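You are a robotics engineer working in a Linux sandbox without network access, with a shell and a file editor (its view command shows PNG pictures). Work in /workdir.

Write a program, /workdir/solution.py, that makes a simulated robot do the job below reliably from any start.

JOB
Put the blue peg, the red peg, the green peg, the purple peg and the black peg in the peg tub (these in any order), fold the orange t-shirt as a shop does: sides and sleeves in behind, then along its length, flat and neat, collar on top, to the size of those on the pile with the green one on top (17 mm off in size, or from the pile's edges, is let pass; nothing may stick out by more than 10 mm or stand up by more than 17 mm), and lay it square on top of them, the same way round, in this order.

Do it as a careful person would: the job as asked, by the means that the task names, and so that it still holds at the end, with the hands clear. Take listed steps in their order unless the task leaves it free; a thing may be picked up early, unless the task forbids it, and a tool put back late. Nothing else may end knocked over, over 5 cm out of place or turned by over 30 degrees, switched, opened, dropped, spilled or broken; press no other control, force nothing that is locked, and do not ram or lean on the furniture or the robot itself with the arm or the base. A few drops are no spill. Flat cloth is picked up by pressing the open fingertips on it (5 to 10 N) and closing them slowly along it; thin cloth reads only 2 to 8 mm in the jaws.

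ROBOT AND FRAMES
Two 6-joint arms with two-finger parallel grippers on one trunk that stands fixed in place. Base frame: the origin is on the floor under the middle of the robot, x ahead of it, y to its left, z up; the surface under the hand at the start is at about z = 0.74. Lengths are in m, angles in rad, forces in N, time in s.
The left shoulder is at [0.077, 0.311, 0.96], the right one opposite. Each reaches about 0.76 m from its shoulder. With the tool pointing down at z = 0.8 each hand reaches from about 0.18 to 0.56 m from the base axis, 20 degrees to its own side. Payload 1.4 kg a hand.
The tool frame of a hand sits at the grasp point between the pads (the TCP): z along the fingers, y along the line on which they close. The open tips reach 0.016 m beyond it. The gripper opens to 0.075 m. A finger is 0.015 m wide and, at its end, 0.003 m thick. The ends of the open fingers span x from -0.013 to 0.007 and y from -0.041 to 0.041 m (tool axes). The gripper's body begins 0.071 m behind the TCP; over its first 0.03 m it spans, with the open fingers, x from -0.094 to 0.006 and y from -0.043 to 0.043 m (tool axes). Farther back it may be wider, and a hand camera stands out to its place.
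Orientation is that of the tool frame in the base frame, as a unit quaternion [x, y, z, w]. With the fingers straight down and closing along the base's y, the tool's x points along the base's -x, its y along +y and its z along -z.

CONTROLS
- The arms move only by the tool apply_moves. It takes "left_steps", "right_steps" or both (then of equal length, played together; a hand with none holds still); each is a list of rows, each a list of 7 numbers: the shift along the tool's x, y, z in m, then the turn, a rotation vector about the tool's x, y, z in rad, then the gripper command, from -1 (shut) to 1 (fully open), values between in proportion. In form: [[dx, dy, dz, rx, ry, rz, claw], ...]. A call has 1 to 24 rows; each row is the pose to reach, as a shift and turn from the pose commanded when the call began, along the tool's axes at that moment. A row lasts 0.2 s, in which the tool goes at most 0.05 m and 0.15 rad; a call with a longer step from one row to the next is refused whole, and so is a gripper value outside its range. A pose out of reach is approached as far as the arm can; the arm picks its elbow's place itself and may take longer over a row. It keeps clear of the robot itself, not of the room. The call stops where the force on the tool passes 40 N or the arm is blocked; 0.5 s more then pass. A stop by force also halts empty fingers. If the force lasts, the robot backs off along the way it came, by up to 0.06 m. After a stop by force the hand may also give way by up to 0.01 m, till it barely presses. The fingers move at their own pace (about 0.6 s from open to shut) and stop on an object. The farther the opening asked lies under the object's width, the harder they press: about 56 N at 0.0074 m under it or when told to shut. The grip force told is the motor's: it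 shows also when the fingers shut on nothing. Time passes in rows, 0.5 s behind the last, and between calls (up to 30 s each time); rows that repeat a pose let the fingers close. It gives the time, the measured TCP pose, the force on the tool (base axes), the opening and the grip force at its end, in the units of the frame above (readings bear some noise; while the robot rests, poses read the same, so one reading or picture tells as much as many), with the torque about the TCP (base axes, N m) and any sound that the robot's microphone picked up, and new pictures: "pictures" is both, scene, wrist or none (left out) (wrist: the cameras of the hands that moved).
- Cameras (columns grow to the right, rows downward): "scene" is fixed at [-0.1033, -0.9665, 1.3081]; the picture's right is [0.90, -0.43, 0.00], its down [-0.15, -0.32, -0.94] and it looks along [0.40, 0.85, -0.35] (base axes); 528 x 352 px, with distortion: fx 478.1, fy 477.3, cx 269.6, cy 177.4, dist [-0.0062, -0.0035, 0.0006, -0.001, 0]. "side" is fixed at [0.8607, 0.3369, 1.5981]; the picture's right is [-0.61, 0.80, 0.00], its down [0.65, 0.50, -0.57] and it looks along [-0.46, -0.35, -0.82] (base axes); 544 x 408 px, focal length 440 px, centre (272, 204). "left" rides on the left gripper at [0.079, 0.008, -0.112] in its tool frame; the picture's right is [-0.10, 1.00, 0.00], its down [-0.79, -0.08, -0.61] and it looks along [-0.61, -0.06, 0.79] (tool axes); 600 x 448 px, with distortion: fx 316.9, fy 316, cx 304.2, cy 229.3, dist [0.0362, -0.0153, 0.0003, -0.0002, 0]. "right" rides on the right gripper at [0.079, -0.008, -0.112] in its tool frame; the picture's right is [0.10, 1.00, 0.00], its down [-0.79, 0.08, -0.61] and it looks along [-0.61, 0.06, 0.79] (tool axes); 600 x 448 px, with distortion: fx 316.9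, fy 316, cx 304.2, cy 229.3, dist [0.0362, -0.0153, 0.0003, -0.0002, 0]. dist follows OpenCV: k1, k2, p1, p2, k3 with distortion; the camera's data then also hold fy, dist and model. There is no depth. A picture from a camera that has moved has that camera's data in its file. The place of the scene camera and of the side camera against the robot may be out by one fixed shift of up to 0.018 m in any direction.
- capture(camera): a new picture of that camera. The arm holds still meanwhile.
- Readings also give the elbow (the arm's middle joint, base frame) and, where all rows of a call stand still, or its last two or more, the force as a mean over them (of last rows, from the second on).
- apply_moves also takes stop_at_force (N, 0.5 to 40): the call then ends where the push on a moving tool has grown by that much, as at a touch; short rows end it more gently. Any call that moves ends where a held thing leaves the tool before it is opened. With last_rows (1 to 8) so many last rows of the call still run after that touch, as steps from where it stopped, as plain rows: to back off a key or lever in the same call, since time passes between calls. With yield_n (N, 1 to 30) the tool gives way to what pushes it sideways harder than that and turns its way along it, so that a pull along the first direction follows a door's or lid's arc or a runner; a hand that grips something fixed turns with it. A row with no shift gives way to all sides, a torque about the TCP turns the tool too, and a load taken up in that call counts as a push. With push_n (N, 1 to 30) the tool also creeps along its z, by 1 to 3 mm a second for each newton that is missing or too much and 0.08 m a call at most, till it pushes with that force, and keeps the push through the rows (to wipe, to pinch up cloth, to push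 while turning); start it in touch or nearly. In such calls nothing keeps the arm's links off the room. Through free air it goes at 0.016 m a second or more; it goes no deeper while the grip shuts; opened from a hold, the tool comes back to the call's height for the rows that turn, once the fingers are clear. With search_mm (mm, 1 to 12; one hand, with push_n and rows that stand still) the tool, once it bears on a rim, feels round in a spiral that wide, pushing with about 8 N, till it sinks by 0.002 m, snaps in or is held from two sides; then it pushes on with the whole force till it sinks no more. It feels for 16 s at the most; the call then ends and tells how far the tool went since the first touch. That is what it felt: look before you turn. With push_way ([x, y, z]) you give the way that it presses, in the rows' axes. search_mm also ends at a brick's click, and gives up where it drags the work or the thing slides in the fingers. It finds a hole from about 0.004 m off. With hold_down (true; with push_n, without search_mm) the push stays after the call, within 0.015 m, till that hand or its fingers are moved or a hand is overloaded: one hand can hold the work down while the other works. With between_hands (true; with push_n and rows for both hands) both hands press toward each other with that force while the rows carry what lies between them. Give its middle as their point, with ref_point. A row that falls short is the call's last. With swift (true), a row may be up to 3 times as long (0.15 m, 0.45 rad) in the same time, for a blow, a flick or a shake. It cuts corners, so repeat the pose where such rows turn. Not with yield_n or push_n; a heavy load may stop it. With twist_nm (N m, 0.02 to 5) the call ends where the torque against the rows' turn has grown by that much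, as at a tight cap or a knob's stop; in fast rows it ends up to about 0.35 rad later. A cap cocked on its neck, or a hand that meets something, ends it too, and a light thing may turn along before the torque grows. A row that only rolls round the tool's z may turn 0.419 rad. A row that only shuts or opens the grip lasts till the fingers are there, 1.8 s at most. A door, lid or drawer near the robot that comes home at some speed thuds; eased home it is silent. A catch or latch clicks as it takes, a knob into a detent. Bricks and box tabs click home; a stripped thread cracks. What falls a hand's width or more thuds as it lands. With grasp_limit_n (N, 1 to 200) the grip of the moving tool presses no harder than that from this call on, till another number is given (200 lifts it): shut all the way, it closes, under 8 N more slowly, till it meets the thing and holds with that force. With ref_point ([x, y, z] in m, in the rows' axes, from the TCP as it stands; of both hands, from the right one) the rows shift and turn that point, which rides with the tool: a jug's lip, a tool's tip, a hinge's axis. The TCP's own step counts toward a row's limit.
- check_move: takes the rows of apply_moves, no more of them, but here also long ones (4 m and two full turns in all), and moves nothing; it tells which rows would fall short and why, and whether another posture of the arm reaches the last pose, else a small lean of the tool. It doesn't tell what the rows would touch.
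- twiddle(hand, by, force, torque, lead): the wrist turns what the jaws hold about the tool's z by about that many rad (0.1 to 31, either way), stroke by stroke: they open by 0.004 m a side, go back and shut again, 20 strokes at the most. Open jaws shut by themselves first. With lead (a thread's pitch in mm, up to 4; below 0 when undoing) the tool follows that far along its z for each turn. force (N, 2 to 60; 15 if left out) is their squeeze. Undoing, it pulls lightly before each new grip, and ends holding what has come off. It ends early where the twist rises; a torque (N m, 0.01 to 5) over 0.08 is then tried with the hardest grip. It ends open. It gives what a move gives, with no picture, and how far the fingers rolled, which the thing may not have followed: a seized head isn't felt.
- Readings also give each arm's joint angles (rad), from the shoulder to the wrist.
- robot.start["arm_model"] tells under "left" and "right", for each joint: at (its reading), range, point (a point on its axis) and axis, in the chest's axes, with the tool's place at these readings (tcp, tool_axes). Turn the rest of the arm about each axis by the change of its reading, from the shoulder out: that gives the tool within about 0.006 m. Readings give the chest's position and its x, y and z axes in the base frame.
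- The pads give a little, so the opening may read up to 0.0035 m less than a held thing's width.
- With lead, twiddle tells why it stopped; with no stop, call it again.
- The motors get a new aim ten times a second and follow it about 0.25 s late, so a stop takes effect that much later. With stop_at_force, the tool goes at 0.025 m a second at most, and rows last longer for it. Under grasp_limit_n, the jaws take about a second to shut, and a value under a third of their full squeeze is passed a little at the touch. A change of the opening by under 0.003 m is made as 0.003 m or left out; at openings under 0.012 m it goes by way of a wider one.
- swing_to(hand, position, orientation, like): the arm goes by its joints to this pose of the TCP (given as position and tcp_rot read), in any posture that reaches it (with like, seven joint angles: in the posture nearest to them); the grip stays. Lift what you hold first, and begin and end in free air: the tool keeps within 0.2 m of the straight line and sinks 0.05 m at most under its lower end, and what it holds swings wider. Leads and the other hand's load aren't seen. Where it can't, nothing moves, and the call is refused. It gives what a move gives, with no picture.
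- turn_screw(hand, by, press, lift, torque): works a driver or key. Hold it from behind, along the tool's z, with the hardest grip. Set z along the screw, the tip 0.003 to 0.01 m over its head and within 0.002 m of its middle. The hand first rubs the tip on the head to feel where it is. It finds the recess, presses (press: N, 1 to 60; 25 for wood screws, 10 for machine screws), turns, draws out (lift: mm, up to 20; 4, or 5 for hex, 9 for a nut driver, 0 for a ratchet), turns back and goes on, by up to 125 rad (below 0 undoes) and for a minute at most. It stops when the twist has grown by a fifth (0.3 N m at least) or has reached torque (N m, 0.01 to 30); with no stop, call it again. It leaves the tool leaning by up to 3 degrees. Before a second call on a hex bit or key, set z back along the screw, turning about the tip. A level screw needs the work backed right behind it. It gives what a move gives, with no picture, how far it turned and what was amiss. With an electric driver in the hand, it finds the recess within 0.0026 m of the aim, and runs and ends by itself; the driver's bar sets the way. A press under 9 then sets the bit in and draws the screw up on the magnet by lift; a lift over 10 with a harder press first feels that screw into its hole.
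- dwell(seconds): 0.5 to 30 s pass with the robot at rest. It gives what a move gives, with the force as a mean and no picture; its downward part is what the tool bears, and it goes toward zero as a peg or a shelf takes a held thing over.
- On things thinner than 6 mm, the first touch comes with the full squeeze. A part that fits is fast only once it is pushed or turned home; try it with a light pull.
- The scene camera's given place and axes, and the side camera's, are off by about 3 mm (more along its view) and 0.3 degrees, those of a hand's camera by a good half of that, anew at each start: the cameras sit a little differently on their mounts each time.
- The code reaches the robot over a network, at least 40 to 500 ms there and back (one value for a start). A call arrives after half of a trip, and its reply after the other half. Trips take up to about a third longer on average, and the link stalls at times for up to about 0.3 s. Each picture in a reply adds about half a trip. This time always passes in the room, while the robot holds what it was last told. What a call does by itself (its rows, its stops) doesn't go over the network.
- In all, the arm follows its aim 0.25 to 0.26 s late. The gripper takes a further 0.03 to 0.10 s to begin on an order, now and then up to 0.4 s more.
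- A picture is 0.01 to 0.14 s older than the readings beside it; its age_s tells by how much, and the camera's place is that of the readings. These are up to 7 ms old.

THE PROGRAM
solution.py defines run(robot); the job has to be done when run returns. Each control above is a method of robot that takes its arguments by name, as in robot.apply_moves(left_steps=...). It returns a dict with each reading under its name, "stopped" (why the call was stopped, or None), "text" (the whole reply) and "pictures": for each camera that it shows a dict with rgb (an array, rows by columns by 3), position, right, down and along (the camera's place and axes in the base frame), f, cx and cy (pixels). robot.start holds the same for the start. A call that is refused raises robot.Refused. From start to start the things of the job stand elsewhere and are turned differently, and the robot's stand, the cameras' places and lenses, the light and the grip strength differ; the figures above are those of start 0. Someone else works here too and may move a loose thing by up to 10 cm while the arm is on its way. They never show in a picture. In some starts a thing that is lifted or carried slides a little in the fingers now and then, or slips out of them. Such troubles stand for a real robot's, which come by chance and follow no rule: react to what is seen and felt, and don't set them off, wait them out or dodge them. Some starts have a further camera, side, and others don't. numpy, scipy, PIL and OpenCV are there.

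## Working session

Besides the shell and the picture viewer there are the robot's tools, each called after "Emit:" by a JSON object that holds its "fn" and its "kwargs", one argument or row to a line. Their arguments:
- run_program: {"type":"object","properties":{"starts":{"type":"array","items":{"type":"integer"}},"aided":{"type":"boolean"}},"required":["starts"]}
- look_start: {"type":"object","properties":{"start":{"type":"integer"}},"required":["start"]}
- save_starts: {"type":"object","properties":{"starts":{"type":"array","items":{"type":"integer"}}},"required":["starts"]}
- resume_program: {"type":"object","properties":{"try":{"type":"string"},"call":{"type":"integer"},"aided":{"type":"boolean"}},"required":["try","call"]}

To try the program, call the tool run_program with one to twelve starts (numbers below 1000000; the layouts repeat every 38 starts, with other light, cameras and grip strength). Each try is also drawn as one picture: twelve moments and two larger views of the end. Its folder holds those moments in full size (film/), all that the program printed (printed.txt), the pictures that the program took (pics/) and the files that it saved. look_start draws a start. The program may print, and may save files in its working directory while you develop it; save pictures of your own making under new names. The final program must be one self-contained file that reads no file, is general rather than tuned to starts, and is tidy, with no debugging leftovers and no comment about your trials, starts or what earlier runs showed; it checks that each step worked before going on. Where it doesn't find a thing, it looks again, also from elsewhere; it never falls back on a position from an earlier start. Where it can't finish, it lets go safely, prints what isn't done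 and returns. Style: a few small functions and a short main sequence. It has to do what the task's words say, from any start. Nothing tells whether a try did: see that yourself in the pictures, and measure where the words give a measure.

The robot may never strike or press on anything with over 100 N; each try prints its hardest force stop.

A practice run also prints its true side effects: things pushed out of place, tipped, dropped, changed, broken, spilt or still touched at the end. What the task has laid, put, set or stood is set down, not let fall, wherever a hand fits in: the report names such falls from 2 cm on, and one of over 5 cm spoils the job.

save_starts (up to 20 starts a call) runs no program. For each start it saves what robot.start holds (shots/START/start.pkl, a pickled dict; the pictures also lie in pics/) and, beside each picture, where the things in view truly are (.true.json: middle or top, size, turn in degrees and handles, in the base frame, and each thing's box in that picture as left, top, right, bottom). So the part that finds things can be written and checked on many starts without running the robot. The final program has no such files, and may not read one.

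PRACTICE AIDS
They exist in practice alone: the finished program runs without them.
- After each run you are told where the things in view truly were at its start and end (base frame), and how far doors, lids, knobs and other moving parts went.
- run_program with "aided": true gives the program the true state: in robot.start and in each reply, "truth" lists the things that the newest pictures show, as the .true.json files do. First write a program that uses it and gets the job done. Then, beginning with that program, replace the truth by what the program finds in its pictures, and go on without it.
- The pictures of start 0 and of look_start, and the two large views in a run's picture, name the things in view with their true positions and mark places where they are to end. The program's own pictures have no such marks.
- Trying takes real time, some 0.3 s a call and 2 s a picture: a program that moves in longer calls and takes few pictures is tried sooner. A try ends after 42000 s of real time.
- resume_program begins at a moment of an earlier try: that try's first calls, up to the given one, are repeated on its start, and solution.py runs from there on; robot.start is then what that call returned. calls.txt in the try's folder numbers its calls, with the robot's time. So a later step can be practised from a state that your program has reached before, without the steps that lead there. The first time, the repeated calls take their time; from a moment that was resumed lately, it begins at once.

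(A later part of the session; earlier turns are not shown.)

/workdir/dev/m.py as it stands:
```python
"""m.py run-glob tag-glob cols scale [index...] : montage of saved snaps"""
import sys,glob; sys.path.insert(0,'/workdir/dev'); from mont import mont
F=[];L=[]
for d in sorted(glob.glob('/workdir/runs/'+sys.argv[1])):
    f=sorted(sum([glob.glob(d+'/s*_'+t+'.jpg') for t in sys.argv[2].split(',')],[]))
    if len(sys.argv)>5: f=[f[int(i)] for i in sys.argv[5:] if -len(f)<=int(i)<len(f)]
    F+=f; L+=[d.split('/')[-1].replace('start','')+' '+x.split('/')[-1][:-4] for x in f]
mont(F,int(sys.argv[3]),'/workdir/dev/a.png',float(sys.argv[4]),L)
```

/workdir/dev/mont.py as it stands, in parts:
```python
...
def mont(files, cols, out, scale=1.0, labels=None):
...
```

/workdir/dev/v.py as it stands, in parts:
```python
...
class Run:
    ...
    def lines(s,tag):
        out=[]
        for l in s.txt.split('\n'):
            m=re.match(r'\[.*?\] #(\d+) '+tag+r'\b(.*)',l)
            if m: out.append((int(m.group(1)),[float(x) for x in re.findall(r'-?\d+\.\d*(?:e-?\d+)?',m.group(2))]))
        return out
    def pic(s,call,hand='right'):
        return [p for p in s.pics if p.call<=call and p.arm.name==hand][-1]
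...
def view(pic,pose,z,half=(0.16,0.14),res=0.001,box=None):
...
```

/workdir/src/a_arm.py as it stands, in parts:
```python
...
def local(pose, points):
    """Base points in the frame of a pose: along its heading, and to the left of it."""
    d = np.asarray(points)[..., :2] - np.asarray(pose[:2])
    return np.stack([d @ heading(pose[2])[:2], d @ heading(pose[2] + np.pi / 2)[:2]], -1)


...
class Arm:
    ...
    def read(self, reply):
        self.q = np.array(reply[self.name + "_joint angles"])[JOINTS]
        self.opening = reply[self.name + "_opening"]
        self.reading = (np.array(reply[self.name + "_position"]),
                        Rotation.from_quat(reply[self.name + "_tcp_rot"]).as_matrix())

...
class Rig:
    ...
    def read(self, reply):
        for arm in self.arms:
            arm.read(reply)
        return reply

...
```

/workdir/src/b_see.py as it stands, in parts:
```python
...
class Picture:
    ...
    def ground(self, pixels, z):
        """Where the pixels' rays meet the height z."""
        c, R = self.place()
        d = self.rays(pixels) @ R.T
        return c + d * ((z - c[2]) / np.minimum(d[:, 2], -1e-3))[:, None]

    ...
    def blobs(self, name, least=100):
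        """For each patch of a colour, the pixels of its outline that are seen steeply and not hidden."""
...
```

View /workdir/dev/a.png

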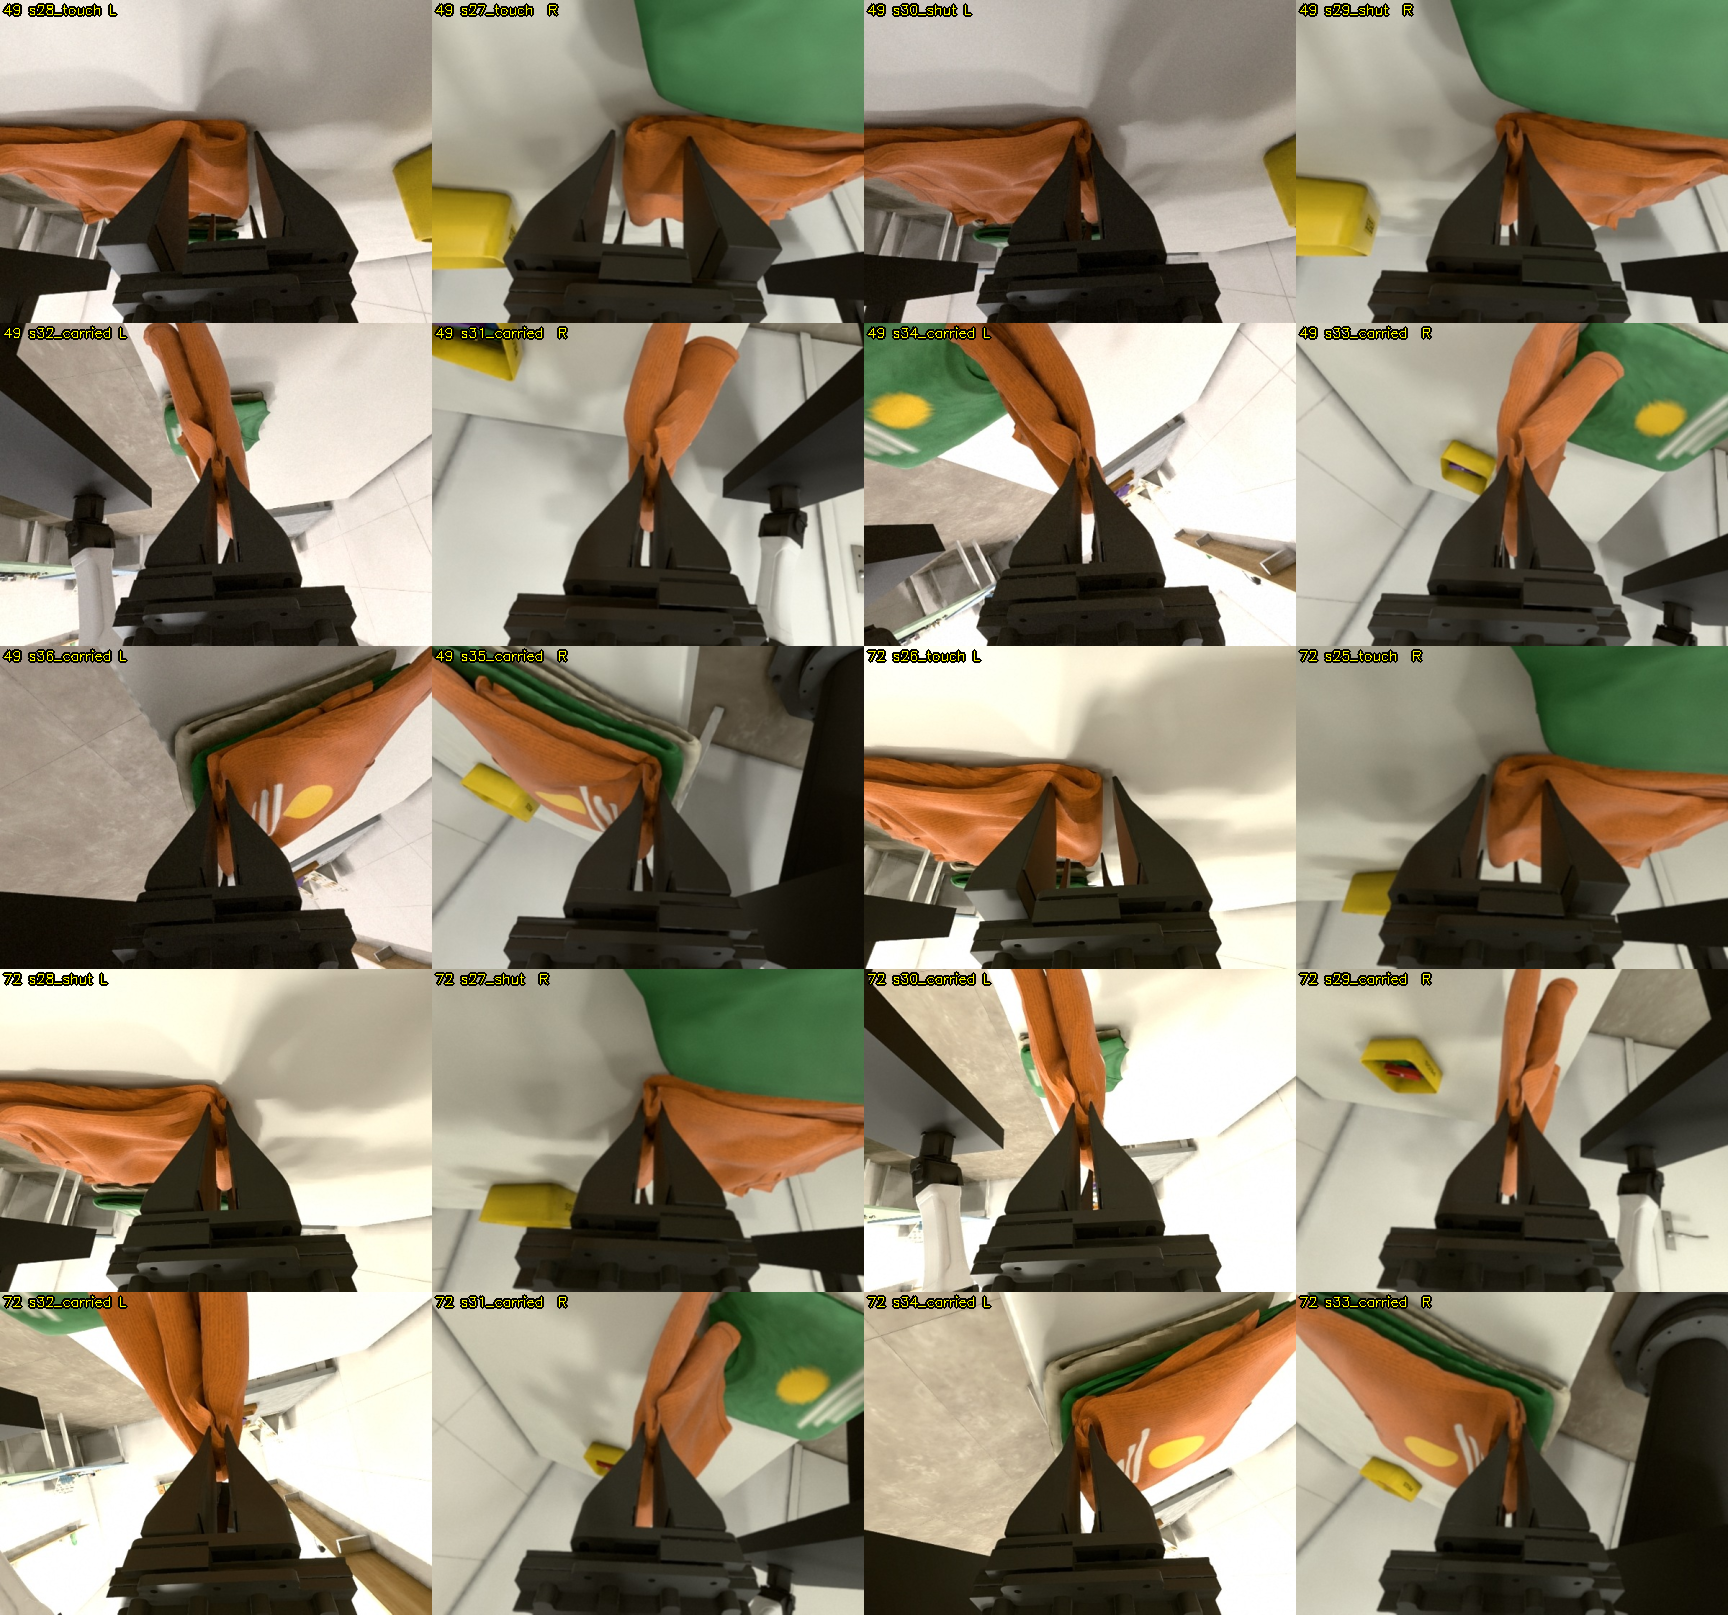

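```bash
cd /workdir; for f in x1 x2 x3 x4 x5 x6 x7 x8; do echo "--- $f"; head -c 1100 dev/$f.py; echo; done; ls old runs | tr '\n' ' '
```

```text
--- x1

def fold(rig, arm, sh, edge, gap, out=0.004, side=0.0, tag='', line=-0.092, peak=0.7):
    s = np.sign(edge[1]); u = edge[0]
    p = placed(sh, (u, edge[1] - s * (gap / 2 - out)))
    free = abs(edge[1]) - abs(line) - (gap - out)
    end = placed(sh, (u, s * (abs(line) - free + 0.006)))
    R = lean(arm, p, sh[2], -s * side); R1 = lean(arm, end, sh[2], s * side)
    touch(rig, arm, p, R, gap, 4.0); snap(rig, arm.name, tag + 'touch')
    rig.move({arm: arm.stay(1, gap / 2, 4.0) + arm.stay(2, 0.0, 4.0)}); show(rig, arm, 'shut'); snap(rig, arm.name, tag + 'shut')
    h = CLOTH + peak * free + 0.005
    Rm = R @ rot(0.5 * rotvec(R.T @ R1))
    steps = arm.line(at(p + 0.05 * (end - p), CLOTH + 0.012), pace=0.015) + arm.line(at(p + 0.42 * (end - p), h), Rm, pace=0.018) + arm.line(at(p + 0.62 * (end - p), h), pace=0.018) + arm.line(at(end, CLOTH + 0.012), R1, pace=0.018)
    rig.move({arm: steps}); show(rig, arm, 'laid'); snap(rig, arm.name, tag + 'laid')
    rig.move({arm: arm.stay(1, 0.035) + arm.line(at(end + 0.015 * (end - p) / np.linalg.norm(end - p), CLOTH + 0.06), pace=0.02)})
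    v
--- x2

V = {
    6: {}, 13: dict(shut='one'), 26: dict(shut='ease', lpeak=0.07), 16: dict(shut='limit', ptilt=45, pgap=0.05),
    22: dict(follow=1.0, lpeak=0.15), 12: dict(dip=0, out=-0.004, gap=0.034, lay=0, ptilt=10), 27: dict(press=1.5, lay=30, llay=30),
    10: dict(gap=0.04, out=0.008, follow=1.0, lgap=0.05, ptilt=45),
    9: {}, 34: dict(shut='ease'), 24: dict(follow=1.0), 17: dict(shut='one', dip=8),
}
def experiment(robot):
    P.update(V.get(start_no() % 38, {})); say(V.get(start_no() % 38))
    rig = Rig(robot)
    rig.park(rig.left)
    shirt, edge = find_shirt(rig)
    pile, size = find_pile(rig, shirt)
    rig.park(rig.right)
    for place, h, yaw in (((0.33, 0.12), 0.4, -90), ((0.5, 0.15), 0.4, -80), (placed(shirt, (0.05, 0.17)), 0.25, -60), ((0.4, 0.25), 0.35, 70)):
        rig.overlook(rig.left, place, h, rad(yaw))
    rig.park(rig.left)
    shirt = bring_near(rig, shirt, edge)
    strip = fold_sides(rig, shirt)
    packet, size = fold_length(rig, strip)
    lay_on_pile(rig, packet, size, pile)

--- x3

def probe(rig):
    arm=rig.left; rig.go(arm,np.array([0.34,0.12,0.86]),pointing(0))
    for yaw,tilt,z,y in ((0,0,0.745,0.3),(0,0,0.745,0.1),(0,-15,0.745,0.1),(-90,0,0.745,0.0),(-90,20,0.745,0.0),(-60,0,0.8,0.0),(-90,0,0.86,0.0),(0,0,0.93,0.1),(-90,0,1.0,0.0),(-150,0,0.745,0.0)):
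        R=pointing(rad(yaw),rad(tilt)); p0,R0=arm.command; rows=[]; xs=np.arange(0.34,0.11,-0.01)
        for x in xs:
            p=np.array([x,y,z])-R@TIP; rows.append([*(R0.T@(p-p0)).tolist(),*rotvec(R0.T@R).tolist(),1.0])
        try: r=rig.robot.check_move(left_steps=rows); t=r['text']
        except Exception as e: t=repr(e)
        say(yaw,tilt,z,y,'mine',min([x for x in xs if arm.clear(np.array([x,y,z]),R)]),min([x for x in xs if arm.solve(np.array([x,y,z]),R) is not None] or [9]),t[:700])
def experiment(robot):
    rig = Rig(robot)
    if start_no()%38==0: probe(rig)
    rig.park(rig.left)
    shirt = find_shirt(rig)
    if robot.start.get('truth'): say('true', [t['own_corners'] for t in robot.start['truth'] if 'orange' in t['name']])
    arm=rig.right
    for place,h,yaw in (((0.17,-0.42),0.42,-9
--- x4

import re
def experiment(robot):
    rig=Rig(robot); arm=rig.left; rig.park(rig.right); rig.go(arm,np.array([0.36,0.12,0.9]),pointing(0))
    out=[]
    for yaw,tilt,y in ((0,0,0.1),(0,15,0.1),(0,30,0.1),(0,45,0.1),(0,-20,0.1),(-45,0,0.1),(-45,25,0.05),(-90,0,0.05),(-90,25,0.0),(-90,-22,0.05),(0,0,0.3),(0,-20,0.3),(-135,0,0.05)):
        R=pointing(rad(yaw),rad(tilt)); p0,R0=arm.command; res=[]
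        for z in (0.745,0.77,0.8,0.83,0.86,0.9,0.94):
            xs=np.linspace(0.37,0.14,24)
            rows=[[*(R0.T@(np.array([x,y,z])-R@TIP-p0)).tolist(),*rotvec(R0.T@R).tolist(),1.0] for x in xs]
            t=robot.check_move(left_steps=rows)['text']; m=re.search(r'\(row (\d+): ([^;]*)',t)
            res.append('%.2f%s'%(xs[int(m.group(1))-1],'' if 'body' in m.group(2) else '*') if m else ' -  ')
            out.append((yaw,tilt,y,z,xs[int(m.group(1))-1] if m else None,m and m.group(2)))
        print(yaw,tilt,y,*res)
    pickle.dump(out,open('probe.pkl','wb'))

--- x5

VAR = {0: {}, 1: dict(cgap=0.04), 2: dict(cgap=0.07), 3: dict(cside=15)}
ORDER = [1, 35, 21, 33, 11, 34, 27, 0, 17, 24, 10, 25]
def experiment(robot):
    k = ORDER.index(start_no() % 38) if start_no() % 38 in ORDER else 0
    P.update(VAR[k % 4]); P['high'] = (0.26, 0.22, 0.29)[k % 3]; say(VAR[k % 4], P['high'])
    rig = Rig(robot)
    rig.park(rig.left)
    shirt = find_shirt(rig)
    try:
        clear_pegs(rig, shirt)
    except Failed as e:
        say('PEGS FAILED', e); rig.park(rig.left)
    say('pegs done', '#%d' % robot.n)
    pile = find_pile(rig, placed(shirt, [(0.17, -0.42), (0.17, -0.55), (0.0, -0.45), (0.33, -0.45)]))
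    edge = table_edge(rig.overlook(rig.right, shirt, 0.35, rad(-80)), shirt)
    strip, width = fold_sides(rig, shirt, edge); save(rig, 'strip', strip=strip, width=width, edge=edge, pile=pile)
    packet, size = fold_length(rig, strip, width, edge); save(rig, 'packet', packet=packet, size=size, edge=edge, pile=pile)
    lay_on_pile(rig, packet, size, pile)

--- x6

def experiment(robot):
    rig = Rig(robot); sides={rig.left:1,rig.right:-1}
    for strip in ((0.245,-0.23,0.0),(0.31,-0.2,0.08),(0.25,-0.12,-0.08)):
        rig.park(rig.left); rig.park(rig.right)
        def facing(arm,p,lean): return stance(arm,p,strip[2]-sides[arm]*np.pi/2,sides[arm]*lean,25,25)
        res=[]
        for arm,side in sides.items():
            p=placed(strip,(0.012,side*0.068),0.78); res.append(rig.go(arm,p,facing(arm,p,4),OPEN))
        for u,z,lean in ((0.012,0.02,4),(0.04,0.1,10),(0.02,0.27,15),(0.05,0.17,5),(0.12,0.13,0),(0.17,0.07,-10),(0.22,0.04,-15)):
            ends={arm:placed(strip,(u,side*0.068),TABLE+z) for arm,side in sides.items()}
            together({arm:(p,facing(arm,p,lean)) for arm,p in ends.items()}); res.append(rig.play())
            if not res[-1]: print([ (k,v) for k,v in robot.last.items() if 'reach' in k or 'leant' in k],robot.last['stopped'])
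        print(strip,res)

--- x7

def shove(rig, start, end, offset, z, yaw, press, pace=0.012):
    """Presses the open fingertips on a thing and slides it from one pose to another."""
    arm = rig.right
    count = int(max(np.linalg.norm(end[:2] - start[:2]) / pace, abs(end[2] - start[2]) / 0.08)) + 2
    poses = np.linspace(start, end, count)
    far = max(placed(start, offset, z), placed(end, offset, z), key=arm.span)
    R = stance(arm, far, yaw) if abs(end[2] - start[2]) < 1 else pointing(yaw)
    touch(rig, {arm: (placed(start, offset, z), R)}, OPEN, press)
    for pose in poses[1:]:
        arm.step(placed(pose, offset, z), rot((pose[2] - start[2]) * UP) @ R, press=press)
    arm.stay(press=press * 0.9); rig.play(); note(rig, 'shoved', arm=arm, snap=True)
    arm.line(arm.goal()[0] + 0.05 * UP); rig.play()

def flip_onto(rig, packet, size, pile):
    ahead, sides = heading(packet[2]), {rig.left: 1, rig.right: -1}
    yaw0 = packet[2] + np.pi
    half = size[1] / 2 - 0.022
    def facing(arm, p, yaw, lean):
        return stance(arm, p, yaw - sides[arm] * np.pi / 2, sides[arm] * lean, 25, 25)
    hands = {}

--- x8

def experiment(robot):
    rig = Rig(robot); arm = rig.right
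    A, RA = np.array([0.4, -0.3, 0.9]), pointing(0, rad(10))
    def back(tag):
        rig.go(arm, A, RA); say(tag, 'err', (arm.pose()[0] - A) * 1000)
    def anchor():
        r = robot.last
        try:
            r2 = robot.swing_to(hand='right', position=r['right_position'], orientation=r['right_tcp_rot'], like=r['right_joint angles'])
            say('swing', np.subtract(r2['right_position'], r['right_position']) * 1000, r2['t'] - r['t'], r2['stopped'], r2['text'][:200].replace('\n', ' '), r2['text'][-200:].replace('\n', ' '))
            return r2
        except robot.Refused as e:
            say('refused', str(e)[:300])
    back('first')
    for mode in (0, 1, 0, 1):
        rig.go(arm, np.array([0.62, -0.3, 0.9]), pointing(0, rad(30)))
        r = rig.read(robot.apply_moves(right_steps=[[-0.04 * i, 0, 0, 0, 0, 0, 1] for i in range(1, 7)]))
        say(r['text'][:400].replace('\n', ' '), '...', r['text'][-300:].replace('\n', ' '))
        if mode:
            reading = arm.reading; r2 = anchor()
            if r2
old: a_arm.py b_see.py c_cloth.py c_pegs.py  runs: 003_start2 004_start2 005_start12 005_start16 005_start2 005_start24 005_start28 005_start9 006_start112 006_start150 006_start188 006_start226 006_start264 006_start302 006_start340 006_start36 006_start74 007_start10 007_start12 007_start13 007_start16 007_start17 007_start22 007_start24 007_start26 007_start27 007_start34 007_start6 007_start9 008_start0 008_start1 008_start11 008_start15 008_start17 008_start21 008_start23 008_start27 008_start28 008_start30 008_start33 008_start35 009_start1 010_start1 011_start1 012_start17 013_start0 013_start1 013_start10 013_start11 013_start17 013_start21 013_start24 013_start25 013_start27 013_start33 013_start34 013_start35 014_start35 015_start340 016_start38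 016_start39 016_start48 016_start49 016_start55 016_start59 016_start62 016_start63 016_start65 016_start71 016_start72 016_start73 
```

```bash
cd /workdir; ls runs/008_start1 | tr '\n' ' '; python3 dev/m.py '008_start*' '*' 4 0.7 -1
```

```text
calls.txt dev.txt film film.png log.pkl pics printed.txt solution.py 
```

View /workdir/dev/a.png

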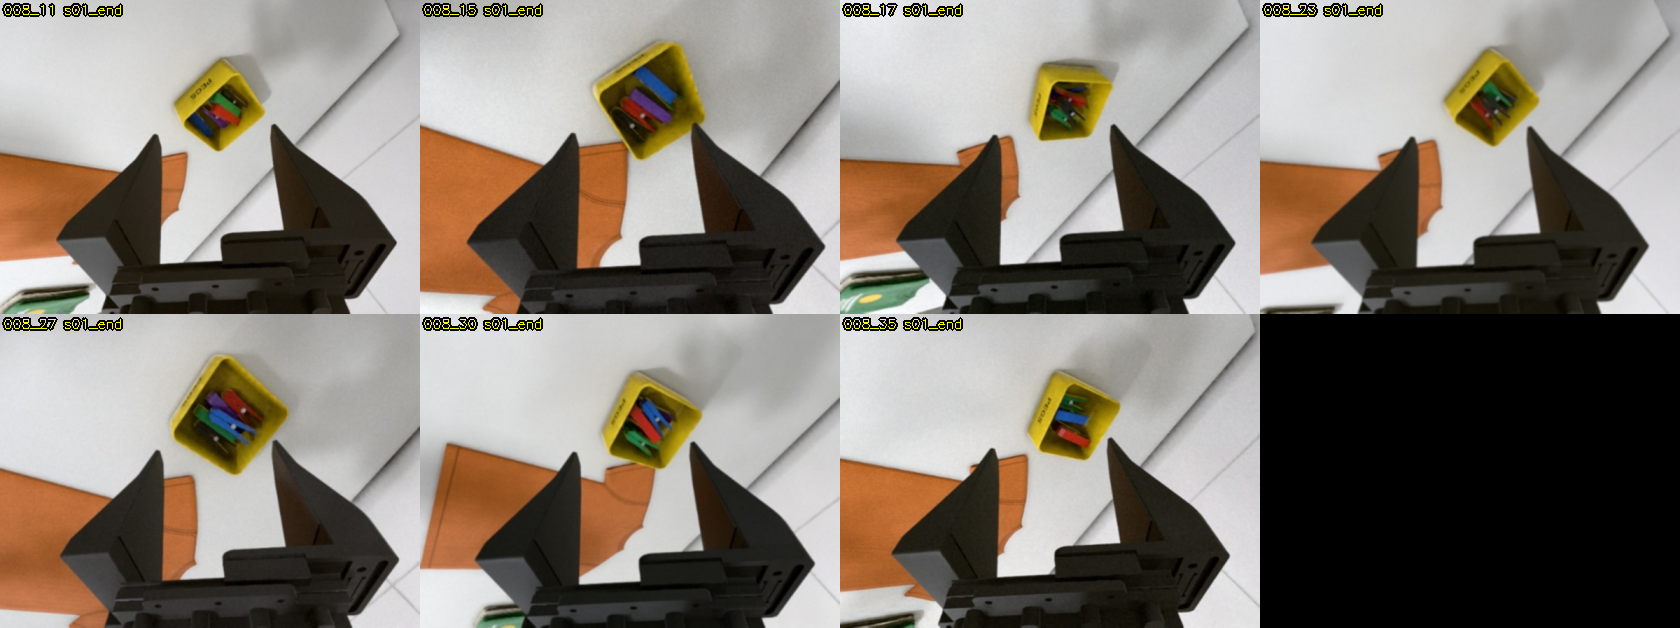

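```bash
cd /workdir; ls runs/013_start1 | tr '\n' ' '; python3 dev/m.py '013_start*' '*' 4 0.7 -1; sed -n '/^def lay_on_pile/,/^# ---/p' runs/013_start1/solution.py | head -70
```

```text
calls.txt dev.txt film film.png log.pkl pics printed.txt s01_refit.jpg s02_touch.jpg s03_refit.jpg s04_touch.jpg s05_shut.jpg s06_laid.jpg s07_touch.jpg s08_shut.jpg s09_laid.jpg s10_refit.jpg s11_touch.jpg s12_shut.jpg s13_laid.jpg s14_touch.jpg s15_shut.jpg s16_laid.jpg s17_strip.jpg s18_touch.jpg s19_touch.jpg s20_shut.jpg s21_shut.jpg s22_touch.jpg s23_touch.jpg s24_shut.jpg s25_shut.jpg s26_touch.jpg s27_touch.jpg s28_shut.jpg s29_shut.jpg solution.py strip.pkl def lay_on_pile(rig, packet, size, pile):
    """Lifts the folded shirt by a corner of its fold and lays it over onto the pile along its diagonal."""
    arm = rig.right
    slant, long = np.arctan2(size[1], size[0]), np.hypot(*size)
    inward = heading(packet[2] - slant)
    guess = placed(packet, size * [-0.5, 0.5], CLOTH)
    R = stance(arm, guess + 0.02 * inward, angle(inward) + np.pi / 2, -P["dip"], P["ctilt"])
    seen = outermost(hover(rig, arm, guess + 0.02 * inward, R), guess, -inward, 0.04, TABLE + 0.006)
    note(rig, "corner", seen - guess)
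    if not pinch(rig, {arm: (seen, R)}, inward, P["cgap"], P["cout"]):
        raise Failed("the folded shirt could not be pinched")
    start, hang = arm.goal()[0], long - (P["cgap"] - P["cout"]) - (seen - guess) @ inward
    top = at(start + 0.16 * inward, PILE_TOP + hang + 0.025)
    arm.line(start + 0.03 * UP + 0.005 * inward, pace=0.015).line(top, stance(arm, top, angle(inward) + np.pi / 2, 0, 20), pace=0.02)
    done = rig.play()
    note(rig, "lifted", done, arm=arm, snap=True)
    along = heading(pile[2] + slant)
    end = placed(pile, -size / 2, PILE_TOP + 0.012) + (long - hang) * along
    over = at(end + (hang + P["beyond"] - 0.03) * along, top[2])
    yaw = angle(along) - np.pi / 2
    R0, R1 = stance(arm, over, yaw, 0, 20), stance(arm, end, yaw, P["cside"], P["ctilt"])
    arm.swing(over, R0, pace=0.02).stay(2)
    done = rig.play()
    note(rig, "over", done, arm=arm, snap=True)
    low = at(over, PILE_TOP + hang - 0.02)
    arm.line(low, pace=0.02)
    for share in np.linspace(0, 1, 18)[1:]:
        p = at(low + share * (end - low), end[2] + (low[2] - end[2]) * (1 - share) ** 1.1)
        arm.line(p, blend(R0, R1, share))
    done = rig.settle(arm)
    note(rig, "down", done, arm=arm, snap=True)
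    let_go(rig, [arm], -along, 0.03, 0.05)
    see_packet(rig, pile, PILE_TOP)


# ---------------------------------------------------------------- development harness
```

View /workdir/dev/a.png

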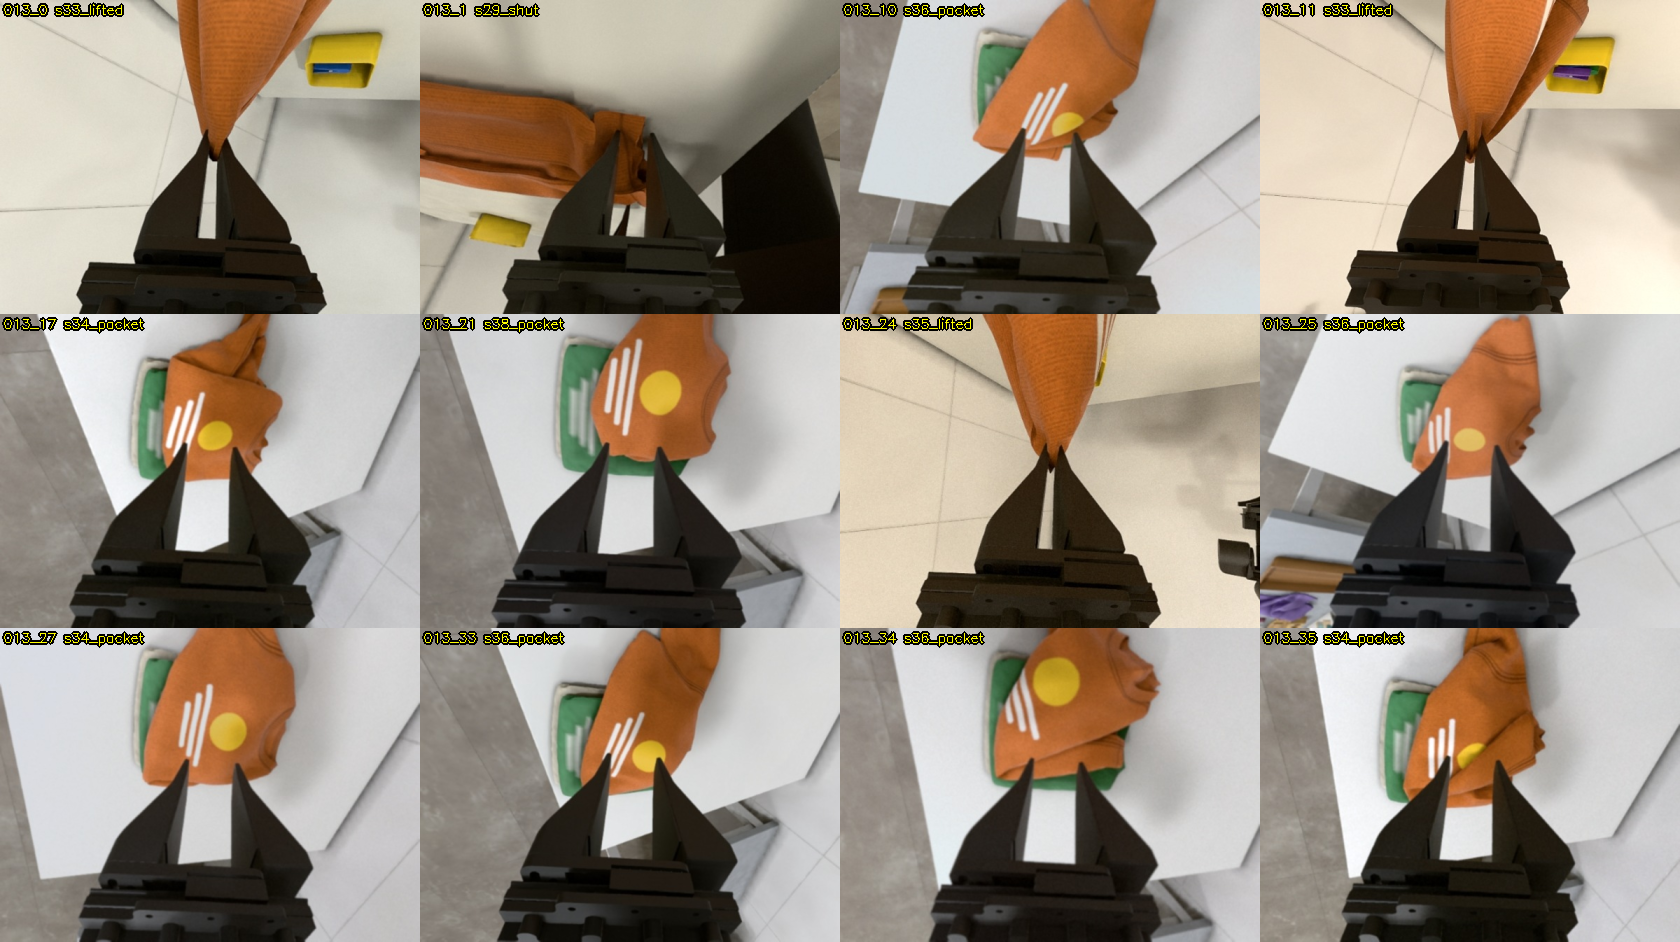

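```bash
cd /workdir; cat > dev/v3.py <<'E'
exec(open('/workdir/dev/v.py').read())
F=[];L=[]
for d in sys.argv[1:]:
    d=glob.glob('/workdir/runs/'+d)[-1]; f=sorted(glob.glob(d+'/s*.jpg'))
    k=[i for i,x in enumerate(f) if 'base' in x][0]
    sel=[f[k+j] for j in (-3,-4,-1,-2,2,1)]
    F+=[cv2.imread(x)[:300] for x in sel]; L+=[d[-2:]+' '+x.split('/')[-1][:-4]+(' L','  R')[j%2] for j,x in enumerate(sel)]
mont(F,6,'/workdir/dev/a.png',0.52,L)
E
python3 dev/v3.py 016_start{71,62,38,73,55,72,49,65,48,63,39}
```

```text
(no output)
```

View /workdir/dev/a.png

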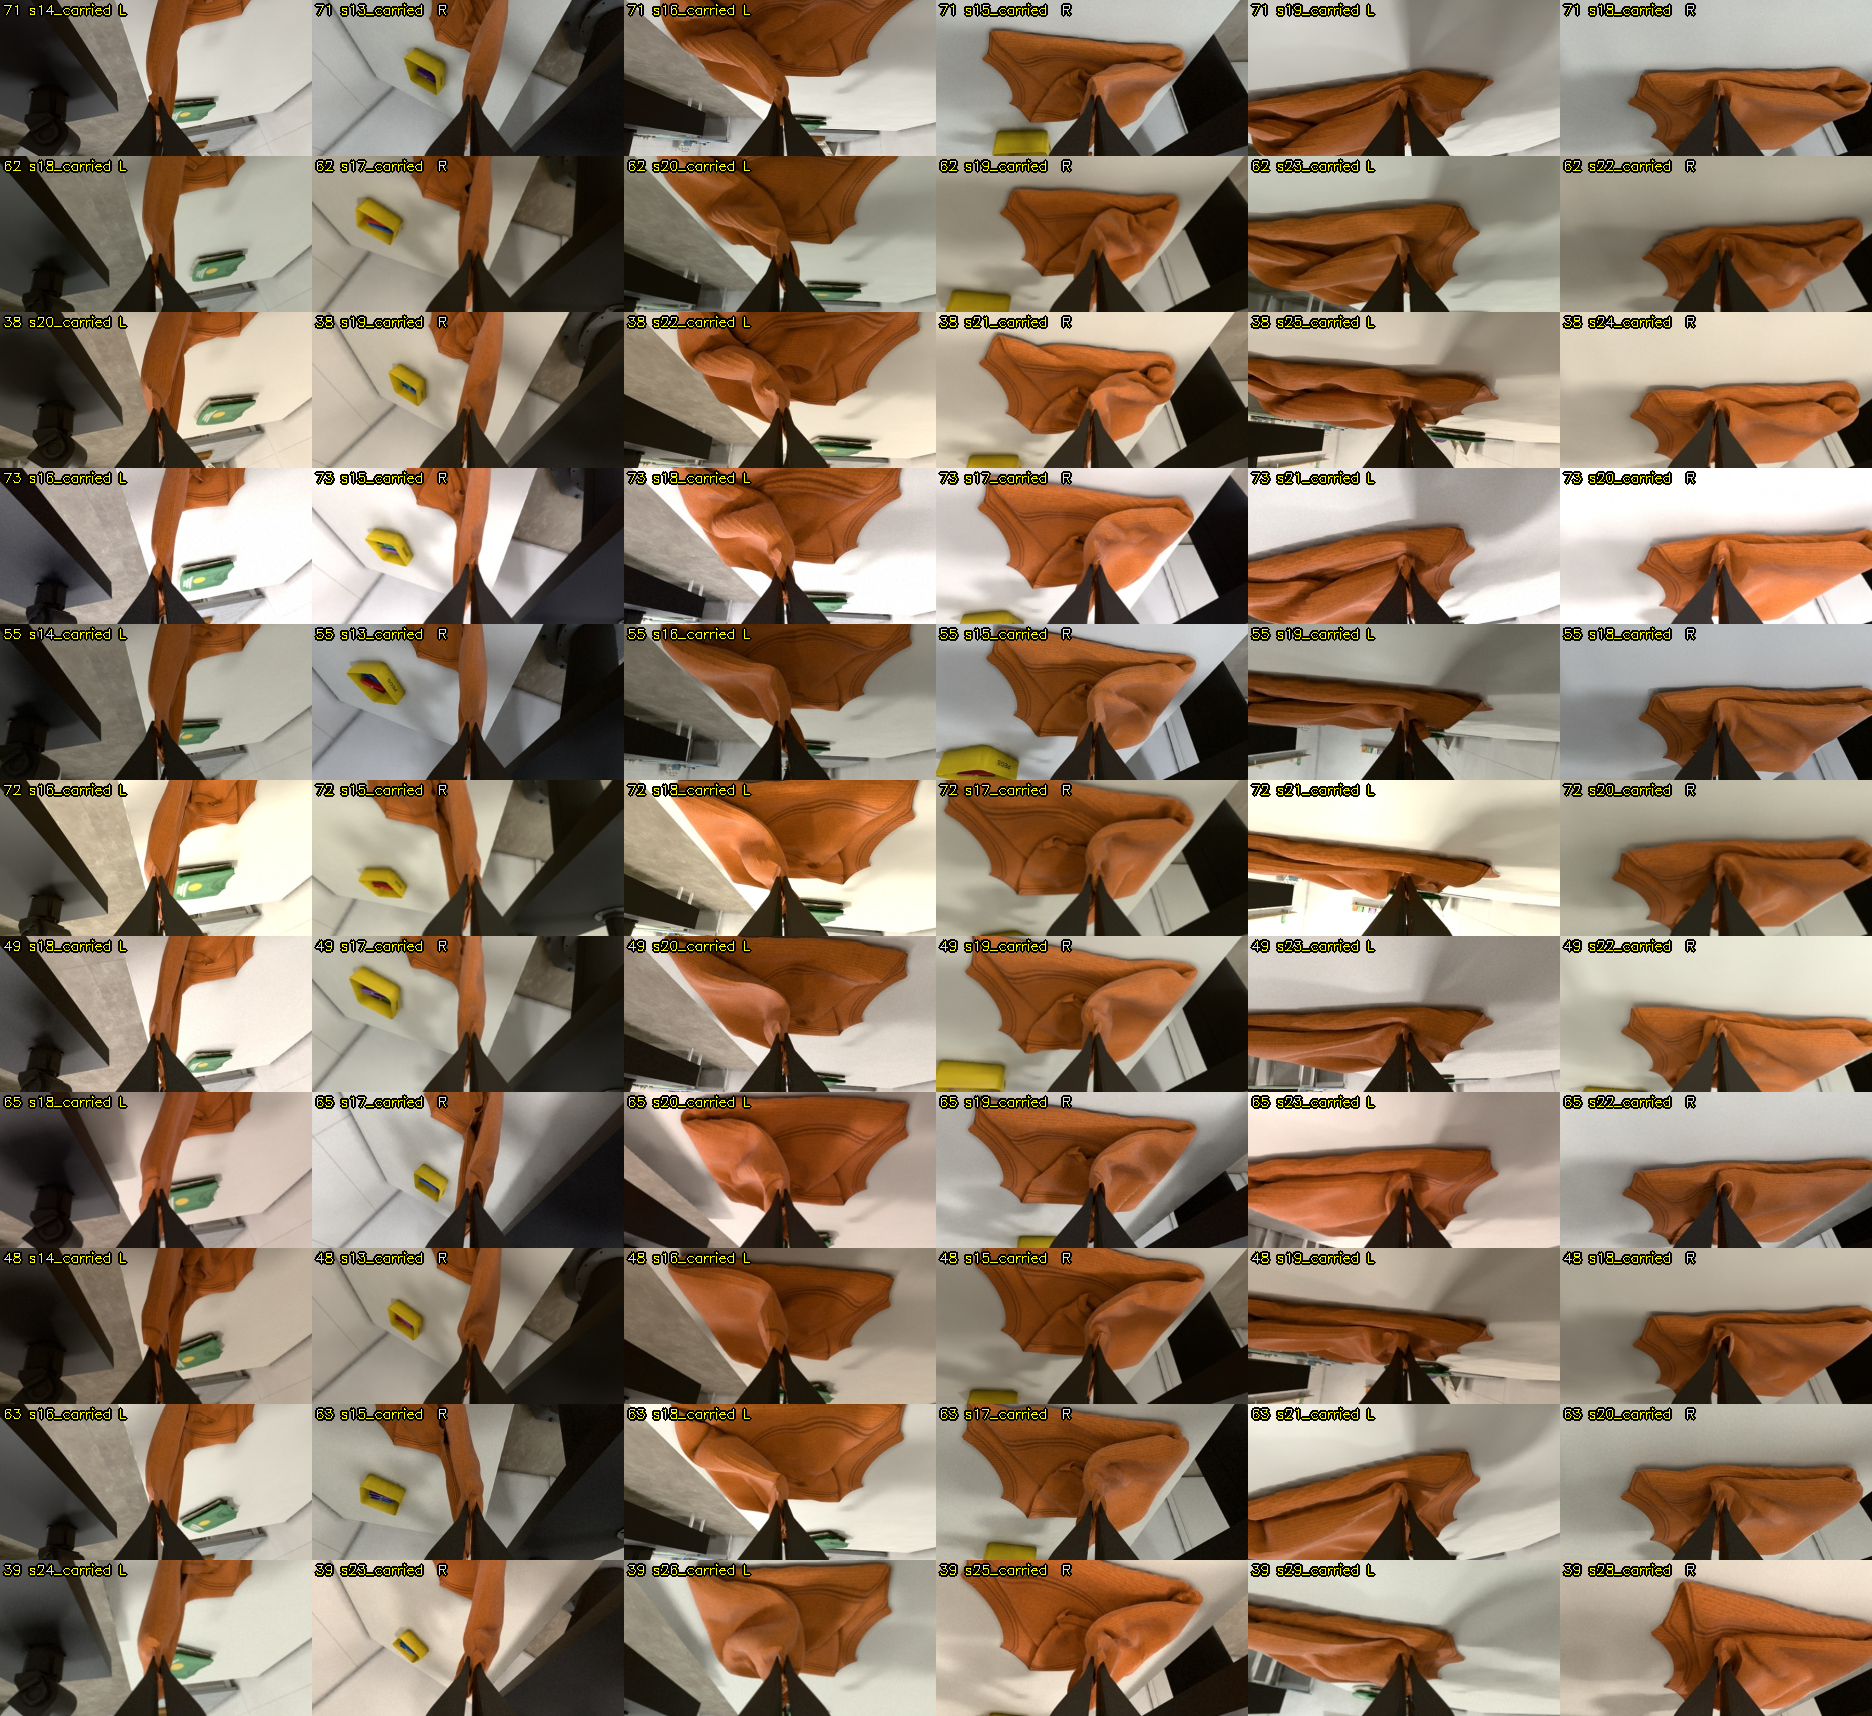

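```bash
cd /workdir; cat > dev/v4.py <<'E'
exec(open('/workdir/dev/v.py').read())
F=[];L=[]
ST=np.array([-0.06,-0.03,0,0.03,0.06])
def edges(pts,side):
    out=[]
    for u in ST:
        v=side*pts[np.abs(pts[:,0]-u)<0.012,1]; v=v[(v>0.05)&(v<0.14)]
        out.append(v.max() if len(v) else np.nan)
    return np.array(out)
for d in sys.argv[1:]:
    r=Run(d); laid=r.lines('LAID')[0]; pile=np.array([v for c,v in r.lines('pile') if c<laid[0]][-1][:3]); down=[c for c,v in r.lines('down') if c>r.lines('probe')[0][0]][0]
    o=r.pic(laid[0]); O=local(pile,o.ground(o.cloth,0.794)); R0,L0=edges(O,-1),edges(O,1)
    E=[];Gs=[]
    for h,s in (('right',-1),('left',1)):
        p=r.pic(down,h); E.append(edges(local(pile,p.ground(p.cloth,0.788)),s))
        g=np.vstack(p.blobs('green',300) or [np.zeros((0,2))]); Gs.append(edges(local(pile,p.ground(g,0.765)),s))
        F.append(view(p,pile,0.785,box=(0.229,0.189))); L.append(r.name+h)
    F.append(view(o,pile,0.794,box=(0.229,0.189))); L.append(r.name)
    f=lambda m:np.polyfit(ST[np.isfinite(m)],m[np.isfinite(m)],1)*[57.3,1e3] if np.isfinite(m).sum()>1 else np.array([np.nan]*2)
    print(r.name,'over',f((L0-R0)/2).round(1),'held',f((E[1]-E[0])/2).round(1),'green',f((Gs[1]-Gs[0])/2).round(1),'| w',(np.nanmean(L0+R0)*1e3).round(),(np.nanmean(E[0]+E[1])*1e3).round(),(np.nanmean(Gs[0]+Gs[1])*1e3).round(), (E[0]*1e3).round(),(E[1]*1e3).round())
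mont(F[:18],6,'/workdir/dev/a.png',1,L)
E
python3 dev/v4.py 016_start{72,49,65,48,63,39,71,62,38,73,55}
```

```text
016_72 over [2.8 5.9] held [-0.9  2.5] green [-3.  -5.4] | w 203.0 184.0 159.0 [88. 84. 88. 93. 94.] [ 87.  96.  98. 101.  90.]
016_49 over [-0.9  5.7] held [nan nan] green [nan nan] | w 206.0 nan nan [ nan  nan  nan 102.  nan] [ nan  nan  nan  nan 103.]
016_65 over [-3.4  2.5] held [-5.9  9.9] green [nan nan] | w 208.0 218.0 nan [ 81. 102. 104. 103.  nan] [116. 122. 126. 117.  97.]
016_48 over [-0.9 14.2] held [-1.7 10.7] green [nan nan] | w 197.0 194.0 nan [86. 86. 87. 85. 90.] [ nan  nan  nan 105. 108.]
016_63 over [-0.8 -0.5] held [nan nan] green [nan nan] | w 207.0 204.0 nan [104. 109. 112. 113.  nan] [nan nan nan 92. 87.]
016_39 over [3.  9.5] held [ 8.8 -4.8] green [nan nan] | w 205.0 194.0 nan [ 89.  90.  97.  95. 100.] [ nan  nan  84.  99. 106.]
016_71 over [-4.6  4.4] held [nan nan] green [nan nan] | w 201.0 nan nan [ 80.  92. 101. 104.  61.] [nan nan nan nan nan]
016_62 over [-2.6 12.8] held [-6.5 16.1] green [nan nan] | w 204.0 220.0 nan [91. 94. 95. 99. 99.] [ nan  nan  nan 124. 118.]
016_38 over [ 4.1 20.6] held [nan nan] green [nan nan] | w 197.0 nan nan [nan nan nan nan nan] [114.  nan  nan  nan 110.]
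016_73 over [-3.7  5. ] held [0.3 2.4] green [nan nan] | w 218.0 232.0 nan [ 93. 108. 114. 113.  nan] [ nan  nan 119. 118.  nan]
016_55 over [-3.6  2. ] held [nan nan] green [nan nan] | w 200.0 nan nan [ 94.  94.  96. 104. 105.] [nan nan nan nan nan]/workdir/dev/v4.py:20: RuntimeWarning: Mean of empty slice
  print(r.name,'over',f((L0-R0)/2).round(1),'held',f((E[1]-E[0])/2).round(1),'green',f((Gs[1]-Gs[0])/2).round(1),'| w',(np.nanmean(L0+R0)*1e3).round(),(np.nanmean(E[0]+E[1])*1e3).round(),(np.nanmean(Gs[0]+Gs[1])*1e3).round(), (E[0]*1e3).round(),(E[1]*1e3).round())
```

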